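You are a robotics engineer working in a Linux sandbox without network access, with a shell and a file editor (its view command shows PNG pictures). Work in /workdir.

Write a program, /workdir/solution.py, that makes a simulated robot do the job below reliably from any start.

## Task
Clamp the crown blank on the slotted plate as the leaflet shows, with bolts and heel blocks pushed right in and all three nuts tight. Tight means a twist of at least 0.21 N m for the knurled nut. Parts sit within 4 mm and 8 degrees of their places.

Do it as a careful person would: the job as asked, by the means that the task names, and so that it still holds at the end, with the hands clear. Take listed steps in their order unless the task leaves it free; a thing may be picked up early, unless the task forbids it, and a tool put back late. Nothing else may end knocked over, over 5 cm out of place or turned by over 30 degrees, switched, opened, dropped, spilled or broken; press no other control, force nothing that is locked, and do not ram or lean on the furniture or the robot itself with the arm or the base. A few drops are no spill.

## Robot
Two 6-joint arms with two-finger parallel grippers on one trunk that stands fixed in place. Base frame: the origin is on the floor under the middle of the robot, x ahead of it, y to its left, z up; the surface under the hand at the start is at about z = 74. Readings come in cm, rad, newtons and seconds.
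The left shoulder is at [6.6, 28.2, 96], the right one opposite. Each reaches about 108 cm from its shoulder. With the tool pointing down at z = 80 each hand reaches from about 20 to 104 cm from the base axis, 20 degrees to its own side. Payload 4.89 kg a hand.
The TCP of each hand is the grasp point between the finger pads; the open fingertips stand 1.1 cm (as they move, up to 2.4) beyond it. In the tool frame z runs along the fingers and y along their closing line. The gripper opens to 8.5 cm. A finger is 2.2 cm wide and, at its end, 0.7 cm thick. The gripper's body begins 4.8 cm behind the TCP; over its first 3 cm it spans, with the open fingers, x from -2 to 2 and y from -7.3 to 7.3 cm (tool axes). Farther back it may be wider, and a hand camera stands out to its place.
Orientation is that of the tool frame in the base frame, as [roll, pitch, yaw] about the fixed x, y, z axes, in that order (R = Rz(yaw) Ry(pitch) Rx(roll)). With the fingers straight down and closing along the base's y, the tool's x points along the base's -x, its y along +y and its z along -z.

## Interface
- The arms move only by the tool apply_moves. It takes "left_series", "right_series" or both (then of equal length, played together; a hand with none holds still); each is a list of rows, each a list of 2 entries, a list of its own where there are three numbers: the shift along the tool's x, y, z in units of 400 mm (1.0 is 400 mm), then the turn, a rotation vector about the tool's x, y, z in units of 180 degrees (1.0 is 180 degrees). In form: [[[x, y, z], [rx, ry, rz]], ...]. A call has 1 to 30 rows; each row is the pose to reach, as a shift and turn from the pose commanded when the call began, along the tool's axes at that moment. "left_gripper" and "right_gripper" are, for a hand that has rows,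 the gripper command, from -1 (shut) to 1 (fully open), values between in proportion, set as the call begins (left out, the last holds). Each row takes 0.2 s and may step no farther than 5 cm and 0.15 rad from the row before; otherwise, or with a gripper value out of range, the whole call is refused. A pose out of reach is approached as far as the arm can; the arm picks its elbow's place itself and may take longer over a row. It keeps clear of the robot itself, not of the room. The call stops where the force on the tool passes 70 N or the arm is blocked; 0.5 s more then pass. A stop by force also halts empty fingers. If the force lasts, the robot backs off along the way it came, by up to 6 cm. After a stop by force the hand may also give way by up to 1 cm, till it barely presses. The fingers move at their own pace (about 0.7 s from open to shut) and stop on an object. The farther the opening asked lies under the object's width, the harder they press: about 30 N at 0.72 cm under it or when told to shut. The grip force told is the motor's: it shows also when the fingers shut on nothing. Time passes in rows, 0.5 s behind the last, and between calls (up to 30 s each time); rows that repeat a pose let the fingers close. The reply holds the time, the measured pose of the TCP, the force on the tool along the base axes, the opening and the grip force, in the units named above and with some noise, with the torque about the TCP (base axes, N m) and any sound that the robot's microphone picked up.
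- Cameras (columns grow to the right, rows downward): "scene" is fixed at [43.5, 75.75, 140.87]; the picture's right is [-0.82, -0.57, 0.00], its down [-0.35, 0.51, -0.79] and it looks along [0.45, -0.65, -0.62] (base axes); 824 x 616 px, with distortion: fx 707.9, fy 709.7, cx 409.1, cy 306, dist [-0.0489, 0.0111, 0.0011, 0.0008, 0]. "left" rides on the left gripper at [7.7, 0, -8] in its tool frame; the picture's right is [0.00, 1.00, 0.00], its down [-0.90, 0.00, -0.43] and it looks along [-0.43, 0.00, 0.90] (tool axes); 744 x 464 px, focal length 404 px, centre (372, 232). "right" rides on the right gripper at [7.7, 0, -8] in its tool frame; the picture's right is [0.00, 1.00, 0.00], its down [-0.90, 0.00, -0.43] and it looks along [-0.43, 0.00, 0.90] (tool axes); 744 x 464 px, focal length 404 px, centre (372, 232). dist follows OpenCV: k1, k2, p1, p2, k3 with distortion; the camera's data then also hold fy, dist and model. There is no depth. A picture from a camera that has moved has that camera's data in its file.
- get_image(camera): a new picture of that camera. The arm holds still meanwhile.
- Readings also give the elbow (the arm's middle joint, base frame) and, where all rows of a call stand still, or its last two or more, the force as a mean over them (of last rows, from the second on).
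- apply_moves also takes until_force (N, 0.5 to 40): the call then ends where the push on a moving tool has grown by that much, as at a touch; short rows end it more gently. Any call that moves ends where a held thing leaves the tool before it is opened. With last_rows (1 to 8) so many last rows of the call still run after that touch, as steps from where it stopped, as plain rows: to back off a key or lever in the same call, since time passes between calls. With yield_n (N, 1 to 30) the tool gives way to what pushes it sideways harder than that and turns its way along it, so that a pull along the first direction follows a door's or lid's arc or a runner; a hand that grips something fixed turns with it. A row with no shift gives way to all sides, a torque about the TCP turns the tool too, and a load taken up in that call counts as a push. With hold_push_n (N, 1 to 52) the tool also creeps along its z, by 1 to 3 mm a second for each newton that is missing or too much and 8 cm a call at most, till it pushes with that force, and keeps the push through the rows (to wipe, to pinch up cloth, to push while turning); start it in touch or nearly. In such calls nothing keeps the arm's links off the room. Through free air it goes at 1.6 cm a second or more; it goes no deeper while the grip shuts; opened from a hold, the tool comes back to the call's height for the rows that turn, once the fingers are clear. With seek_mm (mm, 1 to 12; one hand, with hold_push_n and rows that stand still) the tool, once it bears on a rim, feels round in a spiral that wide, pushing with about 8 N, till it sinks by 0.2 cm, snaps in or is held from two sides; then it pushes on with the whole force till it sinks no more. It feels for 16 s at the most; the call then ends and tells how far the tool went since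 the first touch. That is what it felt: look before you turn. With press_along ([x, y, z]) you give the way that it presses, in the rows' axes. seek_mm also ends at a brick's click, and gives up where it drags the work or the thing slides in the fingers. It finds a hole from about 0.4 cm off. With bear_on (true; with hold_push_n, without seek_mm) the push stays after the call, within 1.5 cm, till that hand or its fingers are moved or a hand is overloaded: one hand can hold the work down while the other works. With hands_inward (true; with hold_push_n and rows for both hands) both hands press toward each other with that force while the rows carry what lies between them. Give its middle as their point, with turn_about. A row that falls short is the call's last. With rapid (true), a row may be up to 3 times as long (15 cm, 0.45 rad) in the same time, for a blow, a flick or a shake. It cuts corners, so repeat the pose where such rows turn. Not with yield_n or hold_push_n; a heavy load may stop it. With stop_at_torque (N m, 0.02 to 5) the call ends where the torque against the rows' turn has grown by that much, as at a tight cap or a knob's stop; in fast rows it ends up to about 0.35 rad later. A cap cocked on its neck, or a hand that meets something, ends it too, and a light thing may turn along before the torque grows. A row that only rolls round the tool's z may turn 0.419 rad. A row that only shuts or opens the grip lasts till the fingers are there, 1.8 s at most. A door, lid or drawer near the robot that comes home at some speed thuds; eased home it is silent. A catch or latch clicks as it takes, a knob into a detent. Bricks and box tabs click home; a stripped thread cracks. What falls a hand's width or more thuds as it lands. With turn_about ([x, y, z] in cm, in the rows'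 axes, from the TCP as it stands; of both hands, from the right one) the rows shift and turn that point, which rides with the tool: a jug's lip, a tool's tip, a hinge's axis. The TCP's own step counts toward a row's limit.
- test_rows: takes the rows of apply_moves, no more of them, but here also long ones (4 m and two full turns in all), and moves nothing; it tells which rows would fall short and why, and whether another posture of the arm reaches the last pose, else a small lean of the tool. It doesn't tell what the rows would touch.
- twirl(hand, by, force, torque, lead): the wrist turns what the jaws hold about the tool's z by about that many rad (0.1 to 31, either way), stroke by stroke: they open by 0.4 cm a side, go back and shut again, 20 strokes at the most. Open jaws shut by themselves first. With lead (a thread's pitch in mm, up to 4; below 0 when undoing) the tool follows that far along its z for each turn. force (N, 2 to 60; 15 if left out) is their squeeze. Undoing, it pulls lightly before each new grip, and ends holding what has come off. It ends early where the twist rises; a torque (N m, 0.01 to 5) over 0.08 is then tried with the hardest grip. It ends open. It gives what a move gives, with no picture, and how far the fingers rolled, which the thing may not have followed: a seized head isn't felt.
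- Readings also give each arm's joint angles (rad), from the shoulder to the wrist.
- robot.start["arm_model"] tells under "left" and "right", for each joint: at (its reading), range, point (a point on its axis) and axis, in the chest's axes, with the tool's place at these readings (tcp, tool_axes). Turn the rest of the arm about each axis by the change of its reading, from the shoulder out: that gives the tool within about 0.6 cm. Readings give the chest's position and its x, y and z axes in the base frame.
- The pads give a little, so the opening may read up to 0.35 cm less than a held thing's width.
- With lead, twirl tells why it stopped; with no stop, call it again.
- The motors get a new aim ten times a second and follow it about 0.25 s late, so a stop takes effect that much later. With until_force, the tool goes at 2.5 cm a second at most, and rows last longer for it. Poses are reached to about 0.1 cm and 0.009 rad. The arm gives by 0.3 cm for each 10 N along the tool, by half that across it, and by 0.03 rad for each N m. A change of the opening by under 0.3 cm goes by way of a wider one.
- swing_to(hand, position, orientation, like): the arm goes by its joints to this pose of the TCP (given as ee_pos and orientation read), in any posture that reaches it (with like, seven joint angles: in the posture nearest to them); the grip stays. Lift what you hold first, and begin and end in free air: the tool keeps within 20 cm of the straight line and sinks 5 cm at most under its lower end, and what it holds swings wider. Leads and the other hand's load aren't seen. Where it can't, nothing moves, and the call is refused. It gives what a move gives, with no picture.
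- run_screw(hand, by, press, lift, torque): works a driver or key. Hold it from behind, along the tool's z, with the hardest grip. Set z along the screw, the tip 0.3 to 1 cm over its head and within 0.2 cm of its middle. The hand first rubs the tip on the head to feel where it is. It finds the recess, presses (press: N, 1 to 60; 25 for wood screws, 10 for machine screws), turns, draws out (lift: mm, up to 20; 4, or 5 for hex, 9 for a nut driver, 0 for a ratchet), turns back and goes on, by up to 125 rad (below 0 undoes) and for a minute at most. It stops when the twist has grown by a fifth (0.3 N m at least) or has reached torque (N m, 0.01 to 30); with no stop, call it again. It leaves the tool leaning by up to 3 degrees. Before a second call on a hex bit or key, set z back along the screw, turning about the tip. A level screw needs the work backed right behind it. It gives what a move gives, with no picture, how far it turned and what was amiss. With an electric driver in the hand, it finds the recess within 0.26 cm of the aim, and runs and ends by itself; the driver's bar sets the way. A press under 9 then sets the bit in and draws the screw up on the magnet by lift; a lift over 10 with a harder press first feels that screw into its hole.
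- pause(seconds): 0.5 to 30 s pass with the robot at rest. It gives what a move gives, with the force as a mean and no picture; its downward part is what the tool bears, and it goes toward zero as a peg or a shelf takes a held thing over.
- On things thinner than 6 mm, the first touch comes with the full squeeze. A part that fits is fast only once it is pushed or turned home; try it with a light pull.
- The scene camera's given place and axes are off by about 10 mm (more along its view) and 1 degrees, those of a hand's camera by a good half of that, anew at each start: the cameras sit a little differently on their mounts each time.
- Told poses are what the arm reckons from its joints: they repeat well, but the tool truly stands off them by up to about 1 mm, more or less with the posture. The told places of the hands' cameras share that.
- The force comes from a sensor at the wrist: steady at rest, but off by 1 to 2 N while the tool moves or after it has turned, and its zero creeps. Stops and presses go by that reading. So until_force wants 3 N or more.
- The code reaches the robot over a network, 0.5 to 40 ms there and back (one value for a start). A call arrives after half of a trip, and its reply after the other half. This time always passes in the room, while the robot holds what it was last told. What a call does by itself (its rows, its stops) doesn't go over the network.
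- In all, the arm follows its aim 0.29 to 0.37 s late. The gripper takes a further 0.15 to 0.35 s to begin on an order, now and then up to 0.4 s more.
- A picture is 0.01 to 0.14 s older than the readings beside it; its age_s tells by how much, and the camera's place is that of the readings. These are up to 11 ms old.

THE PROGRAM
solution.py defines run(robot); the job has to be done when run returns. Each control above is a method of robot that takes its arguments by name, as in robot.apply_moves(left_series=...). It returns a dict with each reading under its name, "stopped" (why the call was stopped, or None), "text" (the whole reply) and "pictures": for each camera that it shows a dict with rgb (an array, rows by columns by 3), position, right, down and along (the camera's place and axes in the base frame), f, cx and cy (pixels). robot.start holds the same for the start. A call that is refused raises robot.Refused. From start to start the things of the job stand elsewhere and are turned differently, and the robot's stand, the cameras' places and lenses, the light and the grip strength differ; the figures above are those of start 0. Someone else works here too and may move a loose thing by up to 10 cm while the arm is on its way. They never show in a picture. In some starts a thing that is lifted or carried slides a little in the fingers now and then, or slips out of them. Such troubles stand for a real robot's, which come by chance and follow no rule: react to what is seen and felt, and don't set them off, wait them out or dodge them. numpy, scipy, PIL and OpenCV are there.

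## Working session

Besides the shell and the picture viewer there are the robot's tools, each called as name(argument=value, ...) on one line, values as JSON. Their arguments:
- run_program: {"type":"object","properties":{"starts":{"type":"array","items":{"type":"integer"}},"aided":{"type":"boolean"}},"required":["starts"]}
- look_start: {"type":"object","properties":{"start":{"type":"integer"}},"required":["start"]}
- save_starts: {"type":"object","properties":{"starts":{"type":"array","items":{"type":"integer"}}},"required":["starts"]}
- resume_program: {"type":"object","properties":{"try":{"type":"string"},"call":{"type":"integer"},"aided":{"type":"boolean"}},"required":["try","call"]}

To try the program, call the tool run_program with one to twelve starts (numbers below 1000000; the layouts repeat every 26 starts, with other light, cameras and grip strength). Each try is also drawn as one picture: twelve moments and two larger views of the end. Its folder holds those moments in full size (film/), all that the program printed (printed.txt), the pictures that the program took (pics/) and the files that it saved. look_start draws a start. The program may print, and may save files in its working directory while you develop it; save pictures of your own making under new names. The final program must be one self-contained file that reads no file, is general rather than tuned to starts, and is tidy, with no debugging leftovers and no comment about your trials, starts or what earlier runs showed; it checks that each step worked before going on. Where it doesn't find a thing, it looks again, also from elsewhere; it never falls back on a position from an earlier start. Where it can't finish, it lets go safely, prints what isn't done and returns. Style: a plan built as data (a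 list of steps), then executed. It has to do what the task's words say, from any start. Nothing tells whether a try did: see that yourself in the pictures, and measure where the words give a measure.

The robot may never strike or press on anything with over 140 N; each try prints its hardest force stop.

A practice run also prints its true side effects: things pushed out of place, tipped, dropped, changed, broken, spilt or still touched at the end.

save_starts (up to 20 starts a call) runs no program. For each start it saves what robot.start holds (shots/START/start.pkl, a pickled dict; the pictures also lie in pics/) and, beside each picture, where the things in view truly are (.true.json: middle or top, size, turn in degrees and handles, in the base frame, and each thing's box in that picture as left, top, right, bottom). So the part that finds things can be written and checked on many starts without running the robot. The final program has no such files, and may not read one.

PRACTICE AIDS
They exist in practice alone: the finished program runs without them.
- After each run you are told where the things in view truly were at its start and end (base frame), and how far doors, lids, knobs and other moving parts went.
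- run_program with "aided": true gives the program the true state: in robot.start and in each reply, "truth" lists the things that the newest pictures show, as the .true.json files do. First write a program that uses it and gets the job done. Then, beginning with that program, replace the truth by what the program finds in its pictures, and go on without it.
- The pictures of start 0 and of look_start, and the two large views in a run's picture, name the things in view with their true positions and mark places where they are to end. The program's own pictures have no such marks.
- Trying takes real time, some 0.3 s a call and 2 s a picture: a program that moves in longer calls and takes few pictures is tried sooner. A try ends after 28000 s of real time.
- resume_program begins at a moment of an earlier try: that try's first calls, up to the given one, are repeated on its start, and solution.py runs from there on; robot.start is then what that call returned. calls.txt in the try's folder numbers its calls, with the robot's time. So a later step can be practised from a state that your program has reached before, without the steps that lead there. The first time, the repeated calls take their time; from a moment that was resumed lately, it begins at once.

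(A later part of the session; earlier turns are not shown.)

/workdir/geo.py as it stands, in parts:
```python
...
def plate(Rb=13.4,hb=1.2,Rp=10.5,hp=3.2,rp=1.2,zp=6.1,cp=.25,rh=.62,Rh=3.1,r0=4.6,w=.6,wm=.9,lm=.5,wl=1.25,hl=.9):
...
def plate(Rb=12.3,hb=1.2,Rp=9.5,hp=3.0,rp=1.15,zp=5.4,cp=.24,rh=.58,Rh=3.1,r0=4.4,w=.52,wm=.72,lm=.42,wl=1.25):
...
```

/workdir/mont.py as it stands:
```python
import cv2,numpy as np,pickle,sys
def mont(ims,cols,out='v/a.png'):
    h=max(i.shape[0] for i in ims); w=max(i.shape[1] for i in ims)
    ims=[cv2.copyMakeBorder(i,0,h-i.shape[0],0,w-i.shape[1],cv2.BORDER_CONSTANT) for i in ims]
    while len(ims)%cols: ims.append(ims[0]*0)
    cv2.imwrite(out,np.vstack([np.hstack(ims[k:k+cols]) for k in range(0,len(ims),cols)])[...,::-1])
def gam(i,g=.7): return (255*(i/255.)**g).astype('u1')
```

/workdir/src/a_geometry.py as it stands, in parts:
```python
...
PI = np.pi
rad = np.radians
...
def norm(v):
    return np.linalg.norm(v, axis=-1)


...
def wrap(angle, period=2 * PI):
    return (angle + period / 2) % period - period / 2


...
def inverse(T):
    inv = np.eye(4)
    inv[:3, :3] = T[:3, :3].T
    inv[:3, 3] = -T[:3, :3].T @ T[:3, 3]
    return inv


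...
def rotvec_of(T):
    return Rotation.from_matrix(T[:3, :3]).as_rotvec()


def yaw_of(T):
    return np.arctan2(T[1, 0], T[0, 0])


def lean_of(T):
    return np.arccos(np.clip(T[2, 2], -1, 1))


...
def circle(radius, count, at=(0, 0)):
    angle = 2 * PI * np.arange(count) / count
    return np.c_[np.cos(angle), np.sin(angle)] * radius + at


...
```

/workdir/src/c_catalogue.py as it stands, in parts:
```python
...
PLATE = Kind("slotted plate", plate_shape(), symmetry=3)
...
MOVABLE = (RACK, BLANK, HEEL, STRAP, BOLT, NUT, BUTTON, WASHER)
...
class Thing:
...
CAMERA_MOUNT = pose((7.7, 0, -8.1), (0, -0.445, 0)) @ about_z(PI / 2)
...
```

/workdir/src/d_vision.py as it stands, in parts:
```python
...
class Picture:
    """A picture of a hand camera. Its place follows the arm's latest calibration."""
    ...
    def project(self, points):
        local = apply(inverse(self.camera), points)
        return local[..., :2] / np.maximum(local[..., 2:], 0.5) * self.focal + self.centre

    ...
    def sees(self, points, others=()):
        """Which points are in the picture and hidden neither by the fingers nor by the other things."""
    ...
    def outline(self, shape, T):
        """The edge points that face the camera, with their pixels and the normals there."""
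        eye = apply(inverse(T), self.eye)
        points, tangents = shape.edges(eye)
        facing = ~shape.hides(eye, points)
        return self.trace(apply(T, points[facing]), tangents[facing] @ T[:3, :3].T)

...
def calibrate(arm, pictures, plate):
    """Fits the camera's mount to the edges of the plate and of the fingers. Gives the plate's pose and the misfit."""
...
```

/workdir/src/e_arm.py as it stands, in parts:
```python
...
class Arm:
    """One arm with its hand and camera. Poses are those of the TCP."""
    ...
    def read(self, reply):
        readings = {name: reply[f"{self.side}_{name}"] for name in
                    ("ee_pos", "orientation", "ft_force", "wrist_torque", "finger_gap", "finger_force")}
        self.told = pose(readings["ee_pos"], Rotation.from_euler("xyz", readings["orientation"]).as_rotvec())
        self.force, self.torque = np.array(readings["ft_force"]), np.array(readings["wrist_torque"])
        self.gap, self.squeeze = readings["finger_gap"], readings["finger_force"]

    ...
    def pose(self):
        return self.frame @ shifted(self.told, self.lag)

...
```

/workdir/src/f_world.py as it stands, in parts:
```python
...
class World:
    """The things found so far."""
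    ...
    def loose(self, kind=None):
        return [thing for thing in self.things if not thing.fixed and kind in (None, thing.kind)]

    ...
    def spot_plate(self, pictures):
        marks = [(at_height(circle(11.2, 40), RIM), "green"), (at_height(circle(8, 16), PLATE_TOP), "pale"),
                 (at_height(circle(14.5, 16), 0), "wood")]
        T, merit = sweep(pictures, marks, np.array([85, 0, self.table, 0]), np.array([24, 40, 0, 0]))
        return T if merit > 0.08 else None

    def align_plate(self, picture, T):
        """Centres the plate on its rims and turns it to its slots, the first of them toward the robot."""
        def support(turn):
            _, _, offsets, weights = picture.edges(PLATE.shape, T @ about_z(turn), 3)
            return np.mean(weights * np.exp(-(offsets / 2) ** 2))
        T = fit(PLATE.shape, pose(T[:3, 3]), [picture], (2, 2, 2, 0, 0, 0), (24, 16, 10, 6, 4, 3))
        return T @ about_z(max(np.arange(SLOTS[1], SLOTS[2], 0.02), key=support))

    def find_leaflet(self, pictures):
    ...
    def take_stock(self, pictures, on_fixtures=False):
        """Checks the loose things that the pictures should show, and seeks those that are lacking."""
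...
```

run_program(starts=[13,11,5,12,17,0], aided=true)

```text
start 13: the program ran to its end; ended at 46 s after 31 calls; force stops 0; side effects: none; picture: runs/011_start13/film.png
truly, at the start (base frame, cm): crown blank middle [78.1, -17.7, 75.9], turned -90.0 degrees; rest button middle [83.7, -36.0, 74.7], turned 116.0 degrees; tee bolt middle [78.4, 21.0, 77.9], turned -7.0 degrees; heel block middle [77.9, 12.6, 76.2], turned 20.0 degrees; strap clamp middle [65.7, 16.8, 74.7], turned 99.0 degrees; clamp washer middle [91.7, -24.5, 76.0], turned -68.0 degrees; rest button middle [98.7, 1.4, 75.1], turned -68.0 degrees; tee bolt middle [91.0, 18.7, 77.9], turned -17.0 degrees; heel block middle [80.4, 25.5, 76.2], turned 17.0 degrees; strap clamp middle [70.6, 26.7, 74.7], turned -145.0 degrees; clamp washer middle [93.6, -29.3, 76.0], turned -68.0 degrees; rest button middle [67.6, -18.7, 75.1], turned -1.0 degrees; tee bolt middle [97.9, 22.7, 77.9], turned -21.0 degrees; heel block middle [78.1, 39.1, 76.2], turned -91.0 degrees; strap clamp middle [68.5, 41.7, 74.7], turned -117.0 degrees; clamp washer middle [95.5, -34.2, 76.0], turned -68.0 degrees
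truly, at the end (base frame, cm): crown blank middle [78.1, -17.7, 75.9], turned -90.0 degrees; rest button middle [83.7, -36.0, 74.7], turned 116.0 degrees; tee bolt middle [78.4, 21.0, 77.9], turned -7.0 degrees; heel block middle [77.9, 12.6, 76.2], turned 20.0 degrees; strap clamp middle [65.7, 16.8, 74.7], turned 99.0 degrees; clamp washer middle [91.7, -24.5, 76.0], turned -68.0 degrees; rest button middle [98.7, 1.4, 75.1], turned -68.0 degrees; tee bolt middle [91.0, 18.7, 77.9], turned -17.0 degrees; heel block middle [80.4, 25.5, 76.2], turned 17.0 degrees; strap clamp middle [70.6, 26.7, 74.7], turned -145.0 degrees; clamp washer middle [93.6, -29.3, 76.0], turned -68.0 degrees; rest button middle [67.6, -18.7, 75.1], turned -1.0 degrees; tee bolt middle [97.9, 22.7, 77.9], turned -21.0 degrees; heel block middle [78.1, 39.1, 76.2], turned -91.0 degrees; strap clamp middle [68.5, 41.7, 74.7], turned -117.0 degrees; clamp washer middle [95.5, -34.2, 76.0], turned -68.0 degrees

start 11: the program ran to its end; ended at 44 s after 31 calls; force stops 0; side effects: none; picture: runs/011_start11/film.png
truly, at the start (base frame, cm): crown blank middle [75.2, -28.5, 75.9], turned -84.0 degrees; rest button middle [65.1, -39.7, 75.1], turned -78.0 degrees; tee bolt middle [94.4, 15.2, 77.9], turned -23.0 degrees; heel block middle [84.5, 8.9, 76.2], turned 18.0 degrees; strap clamp middle [67.5, 7.6, 74.7], turned 162.0 degrees; clamp washer middle [90.2, -23.1, 76.0], turned -88.0 degrees; rest button middle [93.7, -41.0, 75.1], turned 171.0 degrees; tee bolt middle [92.5, 19.4, 77.9], turned -19.0 degrees; heel block middle [79.7, 18.0, 76.2], turned 32.0 degrees; strap clamp middle [72.0, 22.9, 74.7], turned -88.0 degrees; clamp washer middle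 [90.4, -28.3, 76.0], turned -88.0 degrees; rest button middle [60.6, -26.4, 75.1], turned 103.0 degrees; tee bolt middle [86.8, 29.5, 77.9], turned 10.0 degrees; heel block middle [80.8, 28.1, 76.2], turned 24.0 degrees; strap clamp middle [64.7, 22.5, 74.7], turned -62.0 degrees; clamp washer middle [90.6, -33.5, 76.0], turned -88.0 degrees
truly, at the end (base frame, cm): crown blank middle [75.2, -28.5, 75.9], turned -84.0 degrees; rest button middle [65.1, -39.7, 75.1], turned -78.0 degrees; tee bolt middle [94.4, 15.2, 77.9], turned -23.0 degrees; heel block middle [84.5, 8.9, 76.2], turned 18.0 degrees; strap clamp middle [67.5, 7.6, 74.7], turned 162.0 degrees; clamp washer middle [90.2, -23.1, 76.0], turned -88.0 degrees; rest button middle [93.7, -41.0, 75.1], turned 171.0 degrees; tee bolt middle [92.5, 19.4, 77.9], turned -19.0 degrees; heel block middle [79.7, 18.0, 76.2], turned 32.0 degrees; strap clamp middle [72.0, 22.9, 74.7], turned -88.0 degrees; clamp washer middle [90.4, -28.3, 76.0], turned -88.0 degrees; rest button middle [60.6, -26.4, 75.1], turned 103.0 degrees; tee bolt middle [86.8, 29.5, 77.9], turned 10.0 degrees; heel block middle [80.8, 28.1, 76.2], turned 24.0 degrees; strap clamp middle [64.7, 22.5, 74.7], turned -62.0 degrees; clamp washer middle [90.6, -33.5, 76.0], turned -88.0 degrees

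start 5: the program ran to its end; ended at 45 s after 31 calls; force stops 0; side effects: none; picture: runs/011_start5/film.png
truly, at the start (base frame, cm): crown blank middle [77.9, -18.8, 75.9], turned 72.0 degrees; rest button middle [69.8, 8.7, 75.1], turned -125.0 degrees; tee bolt middle [87.1, 15.2, 77.9], turned 28.0 degrees; heel block middle [75.8, 11.7, 76.2], turned -19.0 degrees; strap clamp middle [67.4, 2.4, 74.7], turned 13.0 degrees; clamp washer middle [92.0, -24.5, 76.0], turned -86.0 degrees; rest button middle [94.7, -20.0, 75.1], turned 167.0 degrees; tee bolt middle [95.2, 15.9, 77.9], turned -2.0 degrees; heel block middle [79.6, 24.1, 76.2], turned 0.0 degrees; strap clamp middle [78.7, 18.1, 74.7], turned -173.0 degrees; clamp washer middle [92.4, -29.7, 76.0], turned -86.0 degrees; rest button middle [93.0, -5.4, 76.3], turned 95.0 degrees; tee bolt middle [88.4, 20.6, 77.9], turned 28.0 degrees; heel block middle [83.7, 34.0, 76.2], turned 34.0 degrees; strap clamp middle [71.5, 28.9, 74.7], turned 1.0 degrees; clamp washer middle [92.8, -34.9, 76.0], turned -86.0 degrees
truly, at the end (base frame, cm): crown blank middle [77.9, -18.8, 75.9], turned 72.0 degrees; rest button middle [69.8, 8.7, 75.1], turned -125.0 degrees; tee bolt middle [87.1, 15.2, 77.9], turned 28.0 degrees; heel block middle [75.8, 11.7, 76.2], turned -19.0 degrees; strap clamp middle [67.4, 2.4, 74.7], turned 13.0 degrees; clamp washer middle [92.0, -24.5, 76.0], turned -86.0 degrees; rest button middle [94.7, -20.0, 75.1], turned 167.0 degrees; tee bolt middle [95.2, 15.9, 77.9], turned -2.0 degrees; heel block middle [79.6, 24.1, 76.2], turned 0.0 degrees; strap clamp middle [78.7, 18.1, 74.7], turned -173.0 degrees; clamp washer middle [92.4, -29.7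, 76.0], turned -86.0 degrees; rest button middle [93.0, -5.4, 76.3], turned 95.0 degrees; tee bolt middle [88.4, 20.6, 77.9], turned 28.0 degrees; heel block middle [83.7, 34.0, 76.2], turned 34.0 degrees; strap clamp middle [71.5, 28.9, 74.7], turned 1.0 degrees; clamp washer middle [92.8, -34.9, 76.0], turned -86.0 degrees

start 12: the program ran to its end; ended at 45 s after 31 calls; force stops 0; side effects: none; picture: runs/011_start12/film.png
truly, at the start (base frame, cm): crown blank middle [78.7, -17.0, 75.9], turned -79.0 degrees; rest button middle [77.6, -8.6, 75.1], turned -49.0 degrees; tee bolt middle [78.5, 18.9, 77.9], turned 28.0 degrees; heel block middle [83.9, 20.6, 76.2], turned -15.0 degrees; strap clamp middle [66.9, 9.1, 74.7], turned -2.0 degrees; clamp washer middle [91.8, -16.2, 76.0], turned -85.0 degrees; rest button middle [75.2, -3.8, 76.3], turned 170.0 degrees; tee bolt middle [77.5, 26.0, 77.9], turned 14.0 degrees; heel block middle [89.9, 18.3, 76.2], turned -4.0 degrees; strap clamp middle [68.2, 26.4, 74.7], turned 166.0 degrees; clamp washer middle [92.3, -21.4, 76.0], turned -85.0 degrees; rest button middle [62.2, -24.7, 75.1], turned -132.0 degrees; tee bolt middle [77.5, 35.2, 77.9], turned 28.0 degrees; heel block middle [82.2, 27.4, 76.2], turned 28.0 degrees; strap clamp middle [64.3, 32.9, 74.7], turned -89.0 degrees; clamp washer middle [92.7, -26.6, 76.0], turned -85.0 degrees
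truly, at the end (base frame, cm): crown blank middle [78.7, -17.0, 75.9], turned -79.0 degrees; rest button middle [77.6, -8.6, 75.1], turned -49.0 degrees; tee bolt middle [78.5, 18.9, 77.9], turned 28.0 degrees; heel block middle [83.9, 20.6, 76.2], turned -15.0 degrees; strap clamp middle [66.9, 9.1, 74.7], turned -2.0 degrees; clamp washer middle [91.8, -16.2, 76.0], turned -85.0 degrees; rest button middle [75.2, -3.8, 76.3], turned 170.0 degrees; tee bolt middle [77.5, 26.0, 77.9], turned 14.0 degrees; heel block middle [89.9, 18.3, 76.2], turned -4.0 degrees; strap clamp middle [68.2, 26.4, 74.7], turned 166.0 degrees; clamp washer middle [92.3, -21.4, 76.0], turned -85.0 degrees; rest button middle [62.2, -24.7, 75.1], turned -132.0 degrees; tee bolt middle [77.5, 35.2, 77.9], turned 28.0 degrees; heel block middle [82.2, 27.4, 76.2], turned 28.0 degrees; strap clamp middle [64.3, 32.9, 74.7], turned -89.0 degrees; clamp washer middle [92.7, -26.6, 76.0], turned -85.0 degrees

start 17: the program ran to its end; ended at 45 s after 31 calls; force stops 0; side effects: none; picture: runs/011_start17/film.png
truly, at the start (base frame, cm): crown blank middle [76.4, -31.4, 75.9], turned 127.0 degrees; rest button middle [87.7, -48.7, 75.1], turned 46.0 degrees; tee bolt middle [96.6, 9.6, 77.9], turned -6.0 degrees; heel block middle [75.8, 12.0, 76.2], turned -4.0 degrees; strap clamp middle [78.0, 3.9, 74.7], turned -152.0 degrees; clamp washer middle [92.0, -32.3, 76.0], turned -92.0 degrees; rest button middle [96.7, -24.3, 75.1], turned 98.0 degrees; tee bolt middle [94.9, 1.1, 77.9], turned 40.0 degrees; heel block middle [83.0, 15.1, 76.2], turned -37.0 degrees; strap clamp middle [67.5, 11.9, 74.7], turned 150.0 degrees; clamp washer middle [91.8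, -37.5, 76.0], turned -92.0 degrees; rest button middle [85.9, -26.8, 75.1], turned 133.0 degrees; tee bolt middle [95.9, 16.5, 77.9], turned 11.0 degrees; heel block middle [75.5, 23.4, 76.2], turned 12.0 degrees; strap clamp middle [68.7, 25.8, 74.7], turned -129.0 degrees; clamp washer middle [91.6, -42.7, 76.0], turned -92.0 degrees
truly, at the end (base frame, cm): crown blank middle [76.4, -31.4, 75.9], turned 127.0 degrees; rest button middle [87.7, -48.7, 75.1], turned 46.0 degrees; tee bolt middle [96.6, 9.6, 77.9], turned -6.0 degrees; heel block middle [75.8, 12.0, 76.2], turned -4.0 degrees; strap clamp middle [78.0, 3.9, 74.7], turned -152.0 degrees; clamp washer middle [92.0, -32.3, 76.0], turned -92.0 degrees; rest button middle [96.7, -24.3, 75.1], turned 98.0 degrees; tee bolt middle [94.9, 1.1, 77.9], turned 40.0 degrees; heel block middle [83.0, 15.1, 76.2], turned -37.0 degrees; strap clamp middle [67.5, 11.9, 74.7], turned 150.0 degrees; clamp washer middle [91.8, -37.5, 76.0], turned -92.0 degrees; rest button middle [85.9, -26.8, 75.1], turned 133.0 degrees; tee bolt middle [95.9, 16.5, 77.9], turned 11.0 degrees; heel block middle [75.5, 23.4, 76.2], turned 12.0 degrees; strap clamp middle [68.7, 25.8, 74.7], turned -129.0 degrees; clamp washer middle [91.6, -42.7, 76.0], turned -92.0 degrees

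start 0: the program ran to its end; ended at 44 s after 31 calls; force stops 0; side effects: none; picture: runs/011_start0/film.png
truly, at the start (base frame, cm): crown blank middle [79.1, -5.6, 75.9], turned 169.0 degrees; rest button middle [67.2, -10.2, 75.1], turned 113.0 degrees; tee bolt middle [93.6, 27.5, 77.9], turned -13.0 degrees; heel block middle [72.8, 16.9, 76.2], turned 15.0 degrees; strap clamp middle [72.0, 29.0, 74.7], turned 92.0 degrees; clamp washer middle [93.3, -9.1, 76.0], turned -81.0 degrees; rest button middle [67.1, 0.2, 75.1], turned -38.0 degrees; tee bolt middle [87.6, 39.4, 77.9], turned 4.0 degrees; heel block middle [85.5, 27.9, 76.2], turned 13.0 degrees; strap clamp middle [78.6, 39.7, 74.7], turned -149.0 degrees; clamp washer middle [94.1, -14.2, 76.0], turned -81.0 degrees; rest button middle [79.2, 2.2, 76.3], turned -18.0 degrees; tee bolt middle [105.1, 39.8, 77.9], turned -19.0 degrees; heel block middle [86.6, 34.9, 76.2], turned -5.0 degrees; strap clamp middle [70.6, 38.6, 74.7], turned 15.0 degrees; clamp washer middle [95.0, -19.3, 76.0], turned -81.0 degrees
truly, at the end (base frame, cm): crown blank middle [79.1, -5.6, 75.9], turned 169.0 degrees; rest button middle [67.2, -10.2, 75.1], turned 113.0 degrees; tee bolt middle [93.6, 27.5, 77.9], turned -13.0 degrees; heel block middle [72.8, 16.9, 76.2], turned 15.0 degrees; strap clamp middle [72.0, 29.0, 74.7], turned 92.0 degrees; clamp washer middle [93.3, -9.1, 76.0], turned -81.0 degrees; tee bolt middle [87.6, 39.4, 77.9], turned 4.0 degrees; heel block middle [85.5, 27.9, 76.2], turned 13.0 degrees; strap clamp middle [78.6, 39.7, 74.7], turned -149.0 degrees; clamp washer middle [94.1, -14.2, 76.0], turned -81.0 degrees; rest button middle [79.2, 2.2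, 76.3], turned -18.0 degrees; tee bolt middle [105.1, 39.8, 77.9], turned -19.0 degrees; heel block middle [86.6, 34.9, 76.2], turned -5.0 degrees; strap clamp middle [70.6, 38.6, 74.7], turned 15.0 degrees; clamp washer middle [95.0, -19.3, 76.0], turned -81.0 degrees; knurled nut middle [82.6, -21.6, 74.8], turned -58.0 degrees
```

```bash
cd /workdir && cat > lib.py <<'E'
import glob,pickle,time,sys
exec(compile(''.join(open(f).read() for f in sorted(glob.glob('src/[a-z]_*.py'))),'all.py','exec'))
open('all.py','w').write(''.join(open(f).read() for f in sorted(glob.glob('src/[a-z]_*.py'))))
from mont import mont,gam
np.set_printoptions(suppress=True,precision=2,linewidth=170)
def overlay(p,things,box=None,size=None,flip=True,g=.8):
    if box is None: box=(0,0,744,464)
    elif isinstance(box,Thing):
        uv=p.project(box.hull); c=(uv.min(0)+uv.max(0))/2; h=np.ptp(uv,axis=0).max()/2+12; box=(*(c-h),*(c+h))
    sc=(size or 744)/(box[2]-box[0])
    M=np.array([[-sc,0,sc*box[2]],[0,-sc,sc*box[3]]]); im=cv2.warpAffine(gam(p.image,g),M,(int(round((box[2]-box[0])*sc)),int(round((box[3]-box[1])*sc))),flags=cv2.INTER_CUBIC)
    for t in things:
        P,uv,_=p.outline(t.kind.shape,t.pose)
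        for q in uv[p.sees(P)]@M[:,:2].T+M[:,2]: cv2.circle(im,(int(q[0]*8),int(q[1]*8)),4,(255,0,0),-1,cv2.LINE_AA,3)
    return im
NAMES={'washer':'clamp washer'}
def versus(t,truth):
    c=[u for u in truth if u['name']==NAMES.get(t.kind.name,t.kind.name)]
    if not c: return ''
    u=min(c,key=lambda u:norm(u['centre']-t.middle)); s='%.2f'%norm(u['centre']-t.middle)
    if t.kind.symmetry<3: s+='/%.0f'%np.degrees(wrap(yaw_of(t.pose)-rad(u['yaw']),2*PI/t.kind.symmetry))
    return s
E
cat > t9.py <<'E'
from lib import *
def load(d):
    st,LOG=pickle.load(open(d+'/log.pkl','rb'))[:2]
    class R: start=st
    arms={s:Arm(R,s) for s in('left','right')}; w=World(); PP=[]; truth=[t for l in LOG[:14] for t in l[3] or []]
    for s,A in arms.items():
        P=[]
        for l in LOG[:14]:
            if l[0]==s: A.gap=l[1]; P.append(Picture(A,l[2]))
        T=w.align_plate(P[4],w.spot_plate(P[:4])); T,e=calibrate(A,P[2:],T); M=inverse(CAMERA_MOUNT)@A.mount
        print(s,T[:3,3],np.degrees(yaw_of(T)).round(2),round(e,2),M[:3,3],rotvec_of(M)*1000)
        if w.plate: A.frame=w.plate.pose@inverse(T)
        else: w.plate=Thing(PLATE,T,True); w.things.append(w.plate); w.table=T[2,3]
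        PP+=P
    return w,PP,truth,arms
if __name__=='__main__':
  for d in sorted(glob.glob('runs/'+sys.argv[1])):
    print(d); t=time.time(); w,PP,truth,arms=load(d); t1=time.time()
    print(w.find_leaflet(PP),w.things[-1].pose[:3,3],np.degrees(yaw_of(w.things[-1].pose)).round(1),end=' '); t2=time.time()
    w.take_stock(PP); print('times',np.diff([t,t1,t2,time.time()]))
    for k in MOVABLE: print('  ',k.name[-6:],' '.join('%.2f:%s%s'%(t.score,versus(t,truth),'L'*(lean_of(t.pose)>.1).item()) for t in w.loose(k)),end=';')
    print()
  ims=[overlay(PP[i],w.things) for i in(0,2,4,6,9,10)]
  for i,k in((2,4),(3,6)): ims[i][~PP[k].open[::-1,::-1],2]+=60
  mont(ims,2)
E
python3 t9.py '011*'
```

```text
Still running in the background as job /tmp/bash_jobs.1000/b4c41be8c57b (pid 2348).
```

```bash
cd /workdir && cat /tmp/bash_jobs.1000/b4c41be8c57b/std*; top -bn1 | head -12; kill -- -$(cat /tmp/bash_jobs.1000/b4c41be8c57b/pid); timeout -s INT 100 python3 -u -m cProfile -s tottime t9.py '011_start0' 2>&1 | head -50
```

```text
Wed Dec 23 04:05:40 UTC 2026
top - 04:15:31 up 59 min,  0 users,  load average: 1.00, 0.91, 0.57
Tasks: 83 total, 2 running, 81 sleep, 0 d-sleep, 0 stopped, 0 zombie
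%Cpu(s): 27.9 us,  4.7 sy,  0.0 ni, 41.9 id,  0.0 wa,  0.0 hi,  0.0 si, 25.6 st 
MiB Mem :   3984.7 total,   3261.2 free,    632.5 used,    311.4 buff/cache     
MiB Swap:      0.0 total,      0.0 free,      0.0 used.   3352.3 avail Mem 

  PID USER      PR  NI    VIRT    RES    SHR S  %CPU  %MEM     TIME+ COMMAND
 2353 agent     20   0  811800 355460  49576 R  53.5   8.7   9:27.94 python3.13
  441 root      20   0   22132  16416   5552 S   4.9   0.4   0:23.04 python3.13
 2375 agent     20   0    8484   5572   3316 R   4.9   0.1   0:00.01 top
    1 root      10 -10   65304  12972   9956 S   0.0   0.3   0:15.46 process_a+
    2 root      20   0       0      0      0 S   0.0   0.0   0:00.00 kthreadd
runs/011_start0
left [87.92  9.03 73.99] 179.94 0.32 [0.3  0.32 0.51] [ 2.71 -4.67  5.5 ]
right [88.1   8.92 74.12] -179.88 0.34 [-0.11  0.2   0.17] [-4.23 -3.84 -4.36]
True [102.17  -0.79  73.99] 2.0 times [ 3.13  1.49 41.95]
   rack 0.74:;    blank 0.76:0.08;    block 0.79:0.10/0 0.73:0.09/-0 0.66:0.14/0;    clamp 0.82:0.16/0 0.86:0.14/0 0.83:0.16/1;   e bolt 0.69:0.14/0 0.78:0.10/0 0.62:0.10/6;   ed nut 0.69:L 0.80: 0.78:;   button 0.75:0.08 0.72:0.11 0.80:0.12;   washer 0.68:0.12 0.74:0.06 0.77:0.11;
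         17428042 function calls (17412919 primitive calls) in 48.435 seconds

   Ordered by: internal time

   ncalls  tottime  percall  cumtime  percall filename:lineno(function)
     3788    6.191    0.002   11.621    0.003 all.py:538(best_shift)
   587387    3.983    0.000    3.983    0.000 {method 'reduce' of 'numpy.ufunc' objects}
    22638    3.141    0.000    3.141    0.000 {remap}
    21083    2.871    0.000    3.686    0.000 all.py:191(entries)
     7576    2.616    0.000    8.369    0.001 all.py:501(match)
   232410    1.616    0.000    1.702    0.000 all.py:59(apply)
    83845    1.615    0.000    5.343    0.000 numeric.py:1556(cross)
   543520    1.477    0.000    2.312    0.000 numeric.py:1420(normalize_axis_tuple)
    14559    1.397    0.000   11.883    0.001 all.py:480(sees)
   216864    1.230    0.000    3.102    0.000 _linalg.py:2623(norm)
   271753    1.033    0.000    3.811    0.000 numeric.py:1482(moveaxis)
    41253    0.969    0.000    2.249    0.000 all.py:455(project)
    12901    0.956    0.000    2.428    0.000 all.py:179(edges)
   373728    0.846    0.000    0.846    0.000 {method 'astype' of 'numpy.ndarray' objects}
     3646    0.812    0.000    1.616    0.000 all.py:569(robust_step)
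    66810    0.808    0.000    0.988    0.000 _methods.py:98(_clip)
    98834    0.712    0.000    1.168    0.000 all.py:52(inverse)
    29226    0.676    0.000    0.890    0.000 _index_tricks_impl.py:344(__getitem__)
    93521    0.544    0.000    1.875    0.000 all.py:28(unit)
        3    0.526    0.175    1.503    0.501 all.py:738(sweep)
    44341    0.450    0.000    1.010    0.000 _methods.py:117(_mean)
    12901    0.405    0.000    7.299    0.001 all.py:490(outline)
2193946/2192627    0.374    0.000    0.374    0.000 {built-in method builtins.len}
   107681    0.360    0.000    0.492    0.000 _twodim_base_impl.py:176(eye)
    19936    0.354    0.000    1.894    0.000 all.py:467(index)
      646    0.344    0.001    0.344    0.001 {convexHull}
   216864    0.316    0.000    3.459    0.000 all.py:24(norm)
    37127    0.313    0.000    0.550    0.000 _shape_base_impl.py:1211(tile)
   135040    0.301    0.000    0.301    0.000 all.py:443(tool)
  1093103    0.298    0.000    0.298    0.000 {built-in method builtins.isinstance}
    25522    0.288    0.000    0.668    0.000 _linalg.py:382(solve)
  1087040    0.284    0.000    0.419    0.000 numeric.py:1469(<genexpr>)
   134866    0.253    0.000    0.553    0.000 all.py:447(camera)
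   839413    0.213    0.000    0.213    0.000 {built-in method numpy.lib.array_utils.normalize_axis_index}
   774013    0.212    0.000    0.212    0.000 {built-in method numpy.asarray}
   244782    0.211    0.000    0.211    0.000 {built-in method numpy.array}
    13001    0.208    0.000    0.413    0.000 all.py:37(ramp)
    14148    0.200    0.000    0.806    0.000 all.py:459(rays)
    12981    0.192    0.000    1.569    0.000 all.py:497(trace)
     5273    0.182    0.000    4.442    0.001 all.py:528(probes)
```

View /workdir/v/a.png

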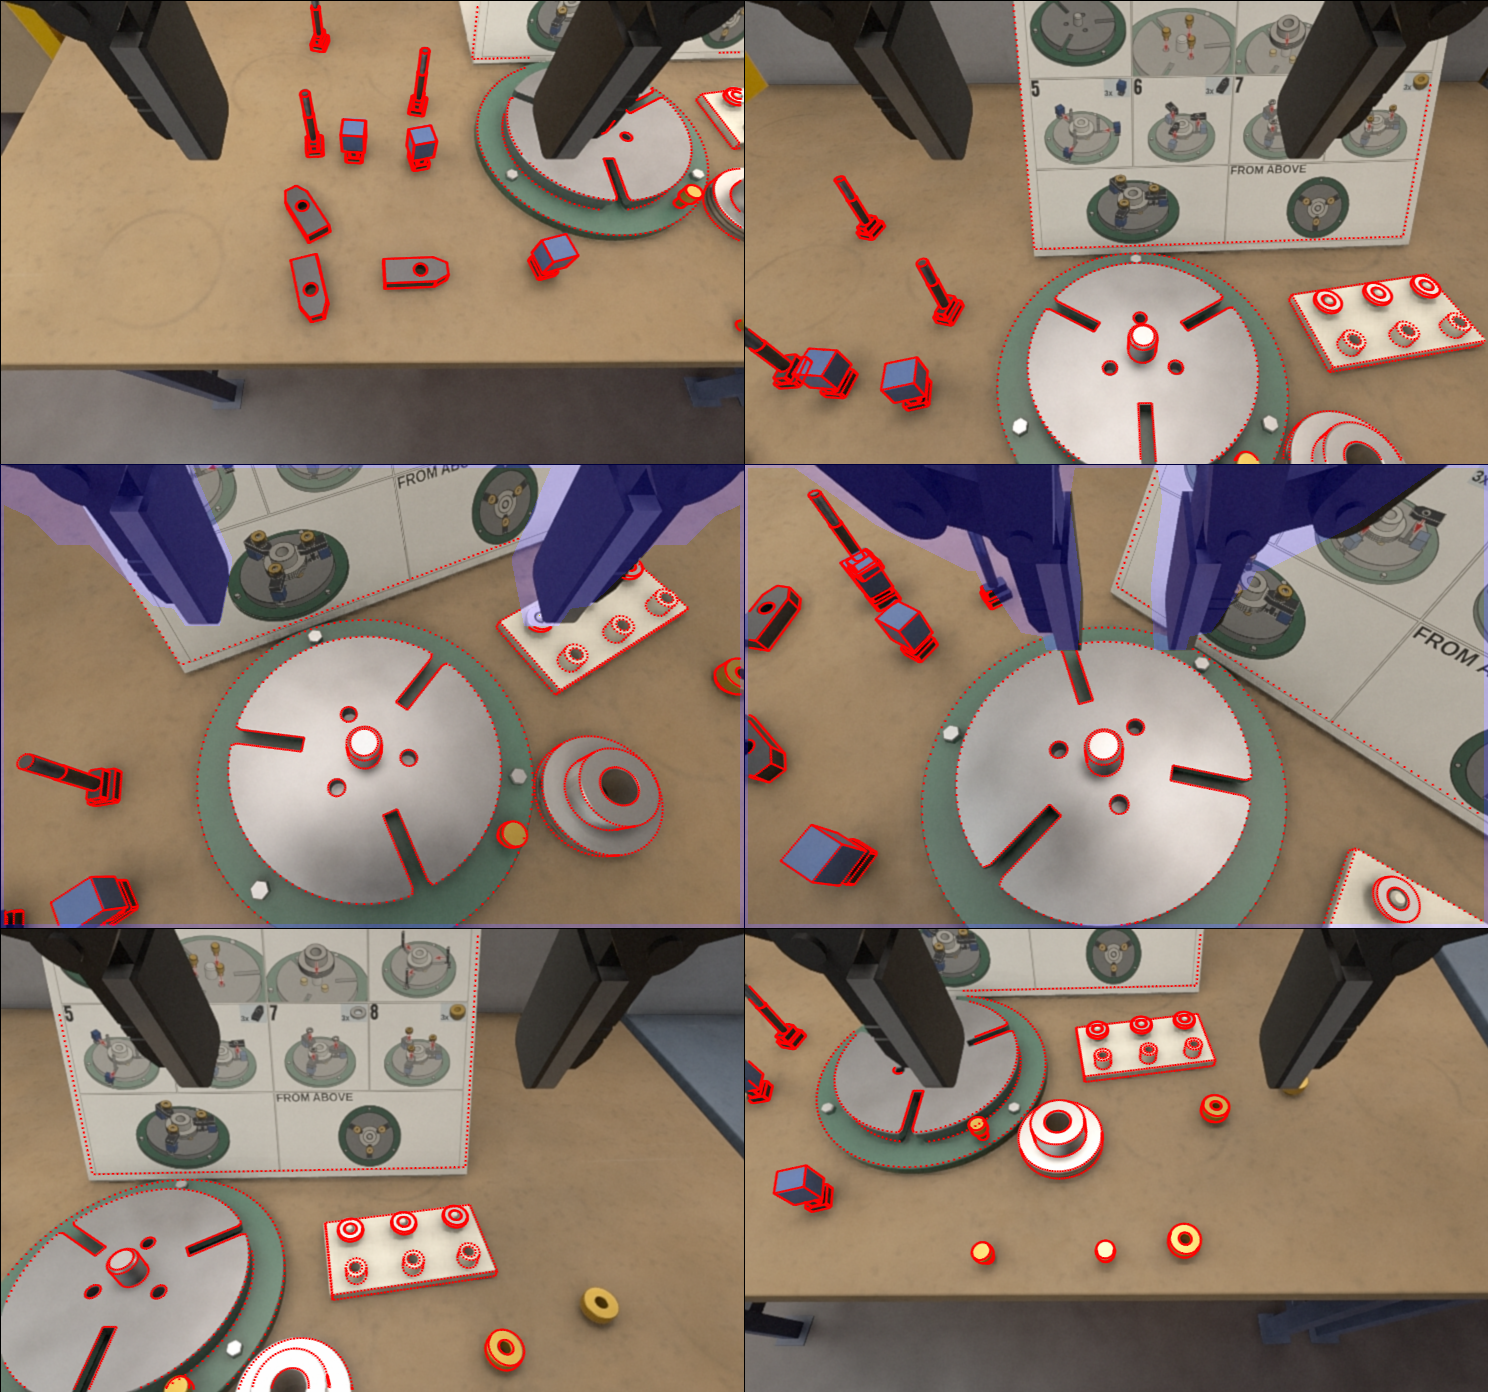

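```bash
cd /workdir && export OMP_NUM_THREADS=1 OPENBLAS_NUM_THREADS=1; for s in 11 12 13 17 5; do echo $s; done | xargs -P2 -I{} sh -c "timeout -s INT 100 python3 -u t9.py '011_start{}' > /tmp/o{} 2>&1"; for s in 11 12 13 17 5; do head -14 /tmp/o$s | cut -c1-400; done
```

```text
runs/011_start11
left [83.1  -5.95 74.02] 179.87 0.2 [-0.19  0.63  0.45] [ 6.02 -2.97  3.6 ]
right [82.94 -6.03 74.16] -179.99 0.23 [0.16 0.18 0.15] [-4.83 11.68  5.3 ]
True [108.29 -10.87  74.02] 8.5 times [ 1.97  0.91 61.04]
   rack 0.83:;    blank 0.80:0.09;    block 0.82:0.21/1 0.78:0.23/1 0.83:0.14/-0;    clamp 0.76:0.18/0 0.84:0.19/-0 0.87:0.25/-0;   e bolt 0.75:0.24/-1 0.82:0.25/-0 0.80:0.19/-0;   ed nut 0.67:L 0.66:L 0.61:L;   button 0.74:0.11 0.80:0.09 0.84:0.05;   washer 0.83:0.09 0.85:0.11 0.85:0.13;
runs/011_start12
left [82.9   3.83 74.02] 179.84 0.32 [ 0.1   0.03 -0.57] [ -4.63  -7.88 -10.54]
right [83.02  4.11 73.99] 179.99 0.24 [ 0.05 -0.13 -0.98] [7.55 3.94 1.84]
True [102.14   7.93  74.02] 14.2 times [ 1.8   0.79 26.42]
   rack 0.82:;    blank 0.80:0.24;    block 0.82:0.23/-1 0.81:0.17/-1 0.81:0.20/-1;    clamp 0.86:0.19/-0 0.84:0.16/0 0.83:0.14/-0;   e bolt 0.76:0.18/0 0.78:0.13/-1 0.78:0.15/-1;   ed nut 0.71:L 0.66:L 0.70:L;   button 0.58:87.26L 0.73:0.20 0.74:0.22;   washer 0.78:0.20 0.80:0.26 0.80:0.24;
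runs/011_start13
left [82.94 -0.92 73.96] 179.97 0.28 [ 0.94  0.54 -0.55] [6.17 4.88 5.08]
right [82.9  -1.05 74.01] 179.94 0.21 [-0.04 -0.05 -0.75] [ 8.89 -6.5   1.15]
True [107.93  -2.97  73.96] -10.8 times [ 2.3   0.99 59.48]
   rack 0.72:;    blank 0.72:0.15;    block 0.78:0.17/-0 0.70:0.11/0 0.71:0.12/-0;    clamp 0.79:0.14/0 0.77:0.18/-0 0.79:0.15/-0;   e bolt 0.73:0.13/0 0.74:0.12/0 0.74:0.10/0;   ed nut 0.65:L 0.62:L 0.59:L;   button 0.71:0.11 0.56:74.31L 0.71:0.11;   washer 0.77:0.15 0.74:0.07 0.75:0.08;
runs/011_start17
left [ 83.06 -10.86  73.98] 179.98 0.37 [0.05 0.26 0.11] [-5.85  5.4  -2.85]
right [ 82.88 -11.02  74.08] -179.94 0.25 [ 0.08  0.08 -0.47] [-0.2   7.2   3.18]
True [102.93  -6.18  73.98] 2.2 times [ 2.7   1.16 74.9 ]
   rack 0.78:;    blank 0.78:0.09;    block 0.70:0.22/0 0.74:0.18/-0 0.76:0.22/1;    clamp 0.81:0.15/0 0.84:0.13/-0 0.82:0.13/-0;   e bolt 0.73:0.20/-2 0.73:0.17/-0 0.73:0.21/1;   ed nut 0.66:L 0.64:L 0.56:L;   button 0.72:121.08L 0.81:0.12 0.76:0.15;   washer 0.84:0.15 0.82:0.15 0.81:0.15;
runs/011_start5
left [84.59 -1.47 72.15] -178.42 0.76 [-0.02  1.36 -0.03] [ 46.3    7.33 -11.7 ]
right [83.76 -0.01 69.95] -179.8 0.73 [ 1.44 -1.42  1.21] [  1.29 -28.64 -28.27]
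True [104.33   1.76  72.15] -8.6 Traceback (most recent call last):
  File "/workdir/t9.py", line 20, in <module>
    w.take_stock(PP); print('times',np.diff([t,t1,t2,time.time()]))
    ~~~~~~~~~~~~^^^^
  File "all.py", line 933, in take_stock
    self.search(kind, picture, self.unexplained(picture, on_fixtures), pictures)
    ~~~~~~~~~~~^^^^^^^^^^^^^^^^^^^^^^^^^^^^^^^^^^^^^^^^^^^^^^^^^^^^^^^^^^^^^^^^^
  File "all.py", line 913, in search
    poses = [fit(kind.shape, T, [picture]) for T in self.guesses(picture, kind, pixel, half)]
                                                    ~~~~~~~~~~~~^^^^^^^^^^^^^^^^^^^^^^^^^^^^
  File "all.py", line 877, in guesses
```

```bash
cd /workdir && cat > t10.py <<'E'
from t9 import *
st,LOG=pickle.load(open('runs/011_start5/log.pkl','rb'))
class R: start=st
w=World(); ims=[]
for s in('left','right'):
    A=Arm(R,s); P=[]
    for l in LOG:
        if l[0]==s: A.gap=l[1]; P.append(Picture(A,l[2]))
    T0=w.spot_plate(P[:4]); T=w.align_plate(P[4],T0); print(T0[:3,3],T[:3,3],yaw_of(T),A.table_tint)
    ims+=[overlay(P[4],[Thing(PLATE,T)],size=500),overlay(P[5],[Thing(PLATE,T)],size=500),cv2.resize((P[3].layers.astype('f4')@np.array([[90,60,30],[255,255,0],[0,0,255],[0,255,0],[255,0,0],[200,200,200]])).clip(0,255).astype('u1')[::-1,::-1],(500,312))]
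mont(ims,3)
E
python3 t10.py
```

```text
[85.  -1.6 74. ] [85.7  -1.8  70.95] -3.1287902047873515 [0.16 0.31 4.99]
[83.  -0.4 74. ] [83.19 -0.68 73.91] -3.128790204786023 [0.18 0.32 4.93]
```

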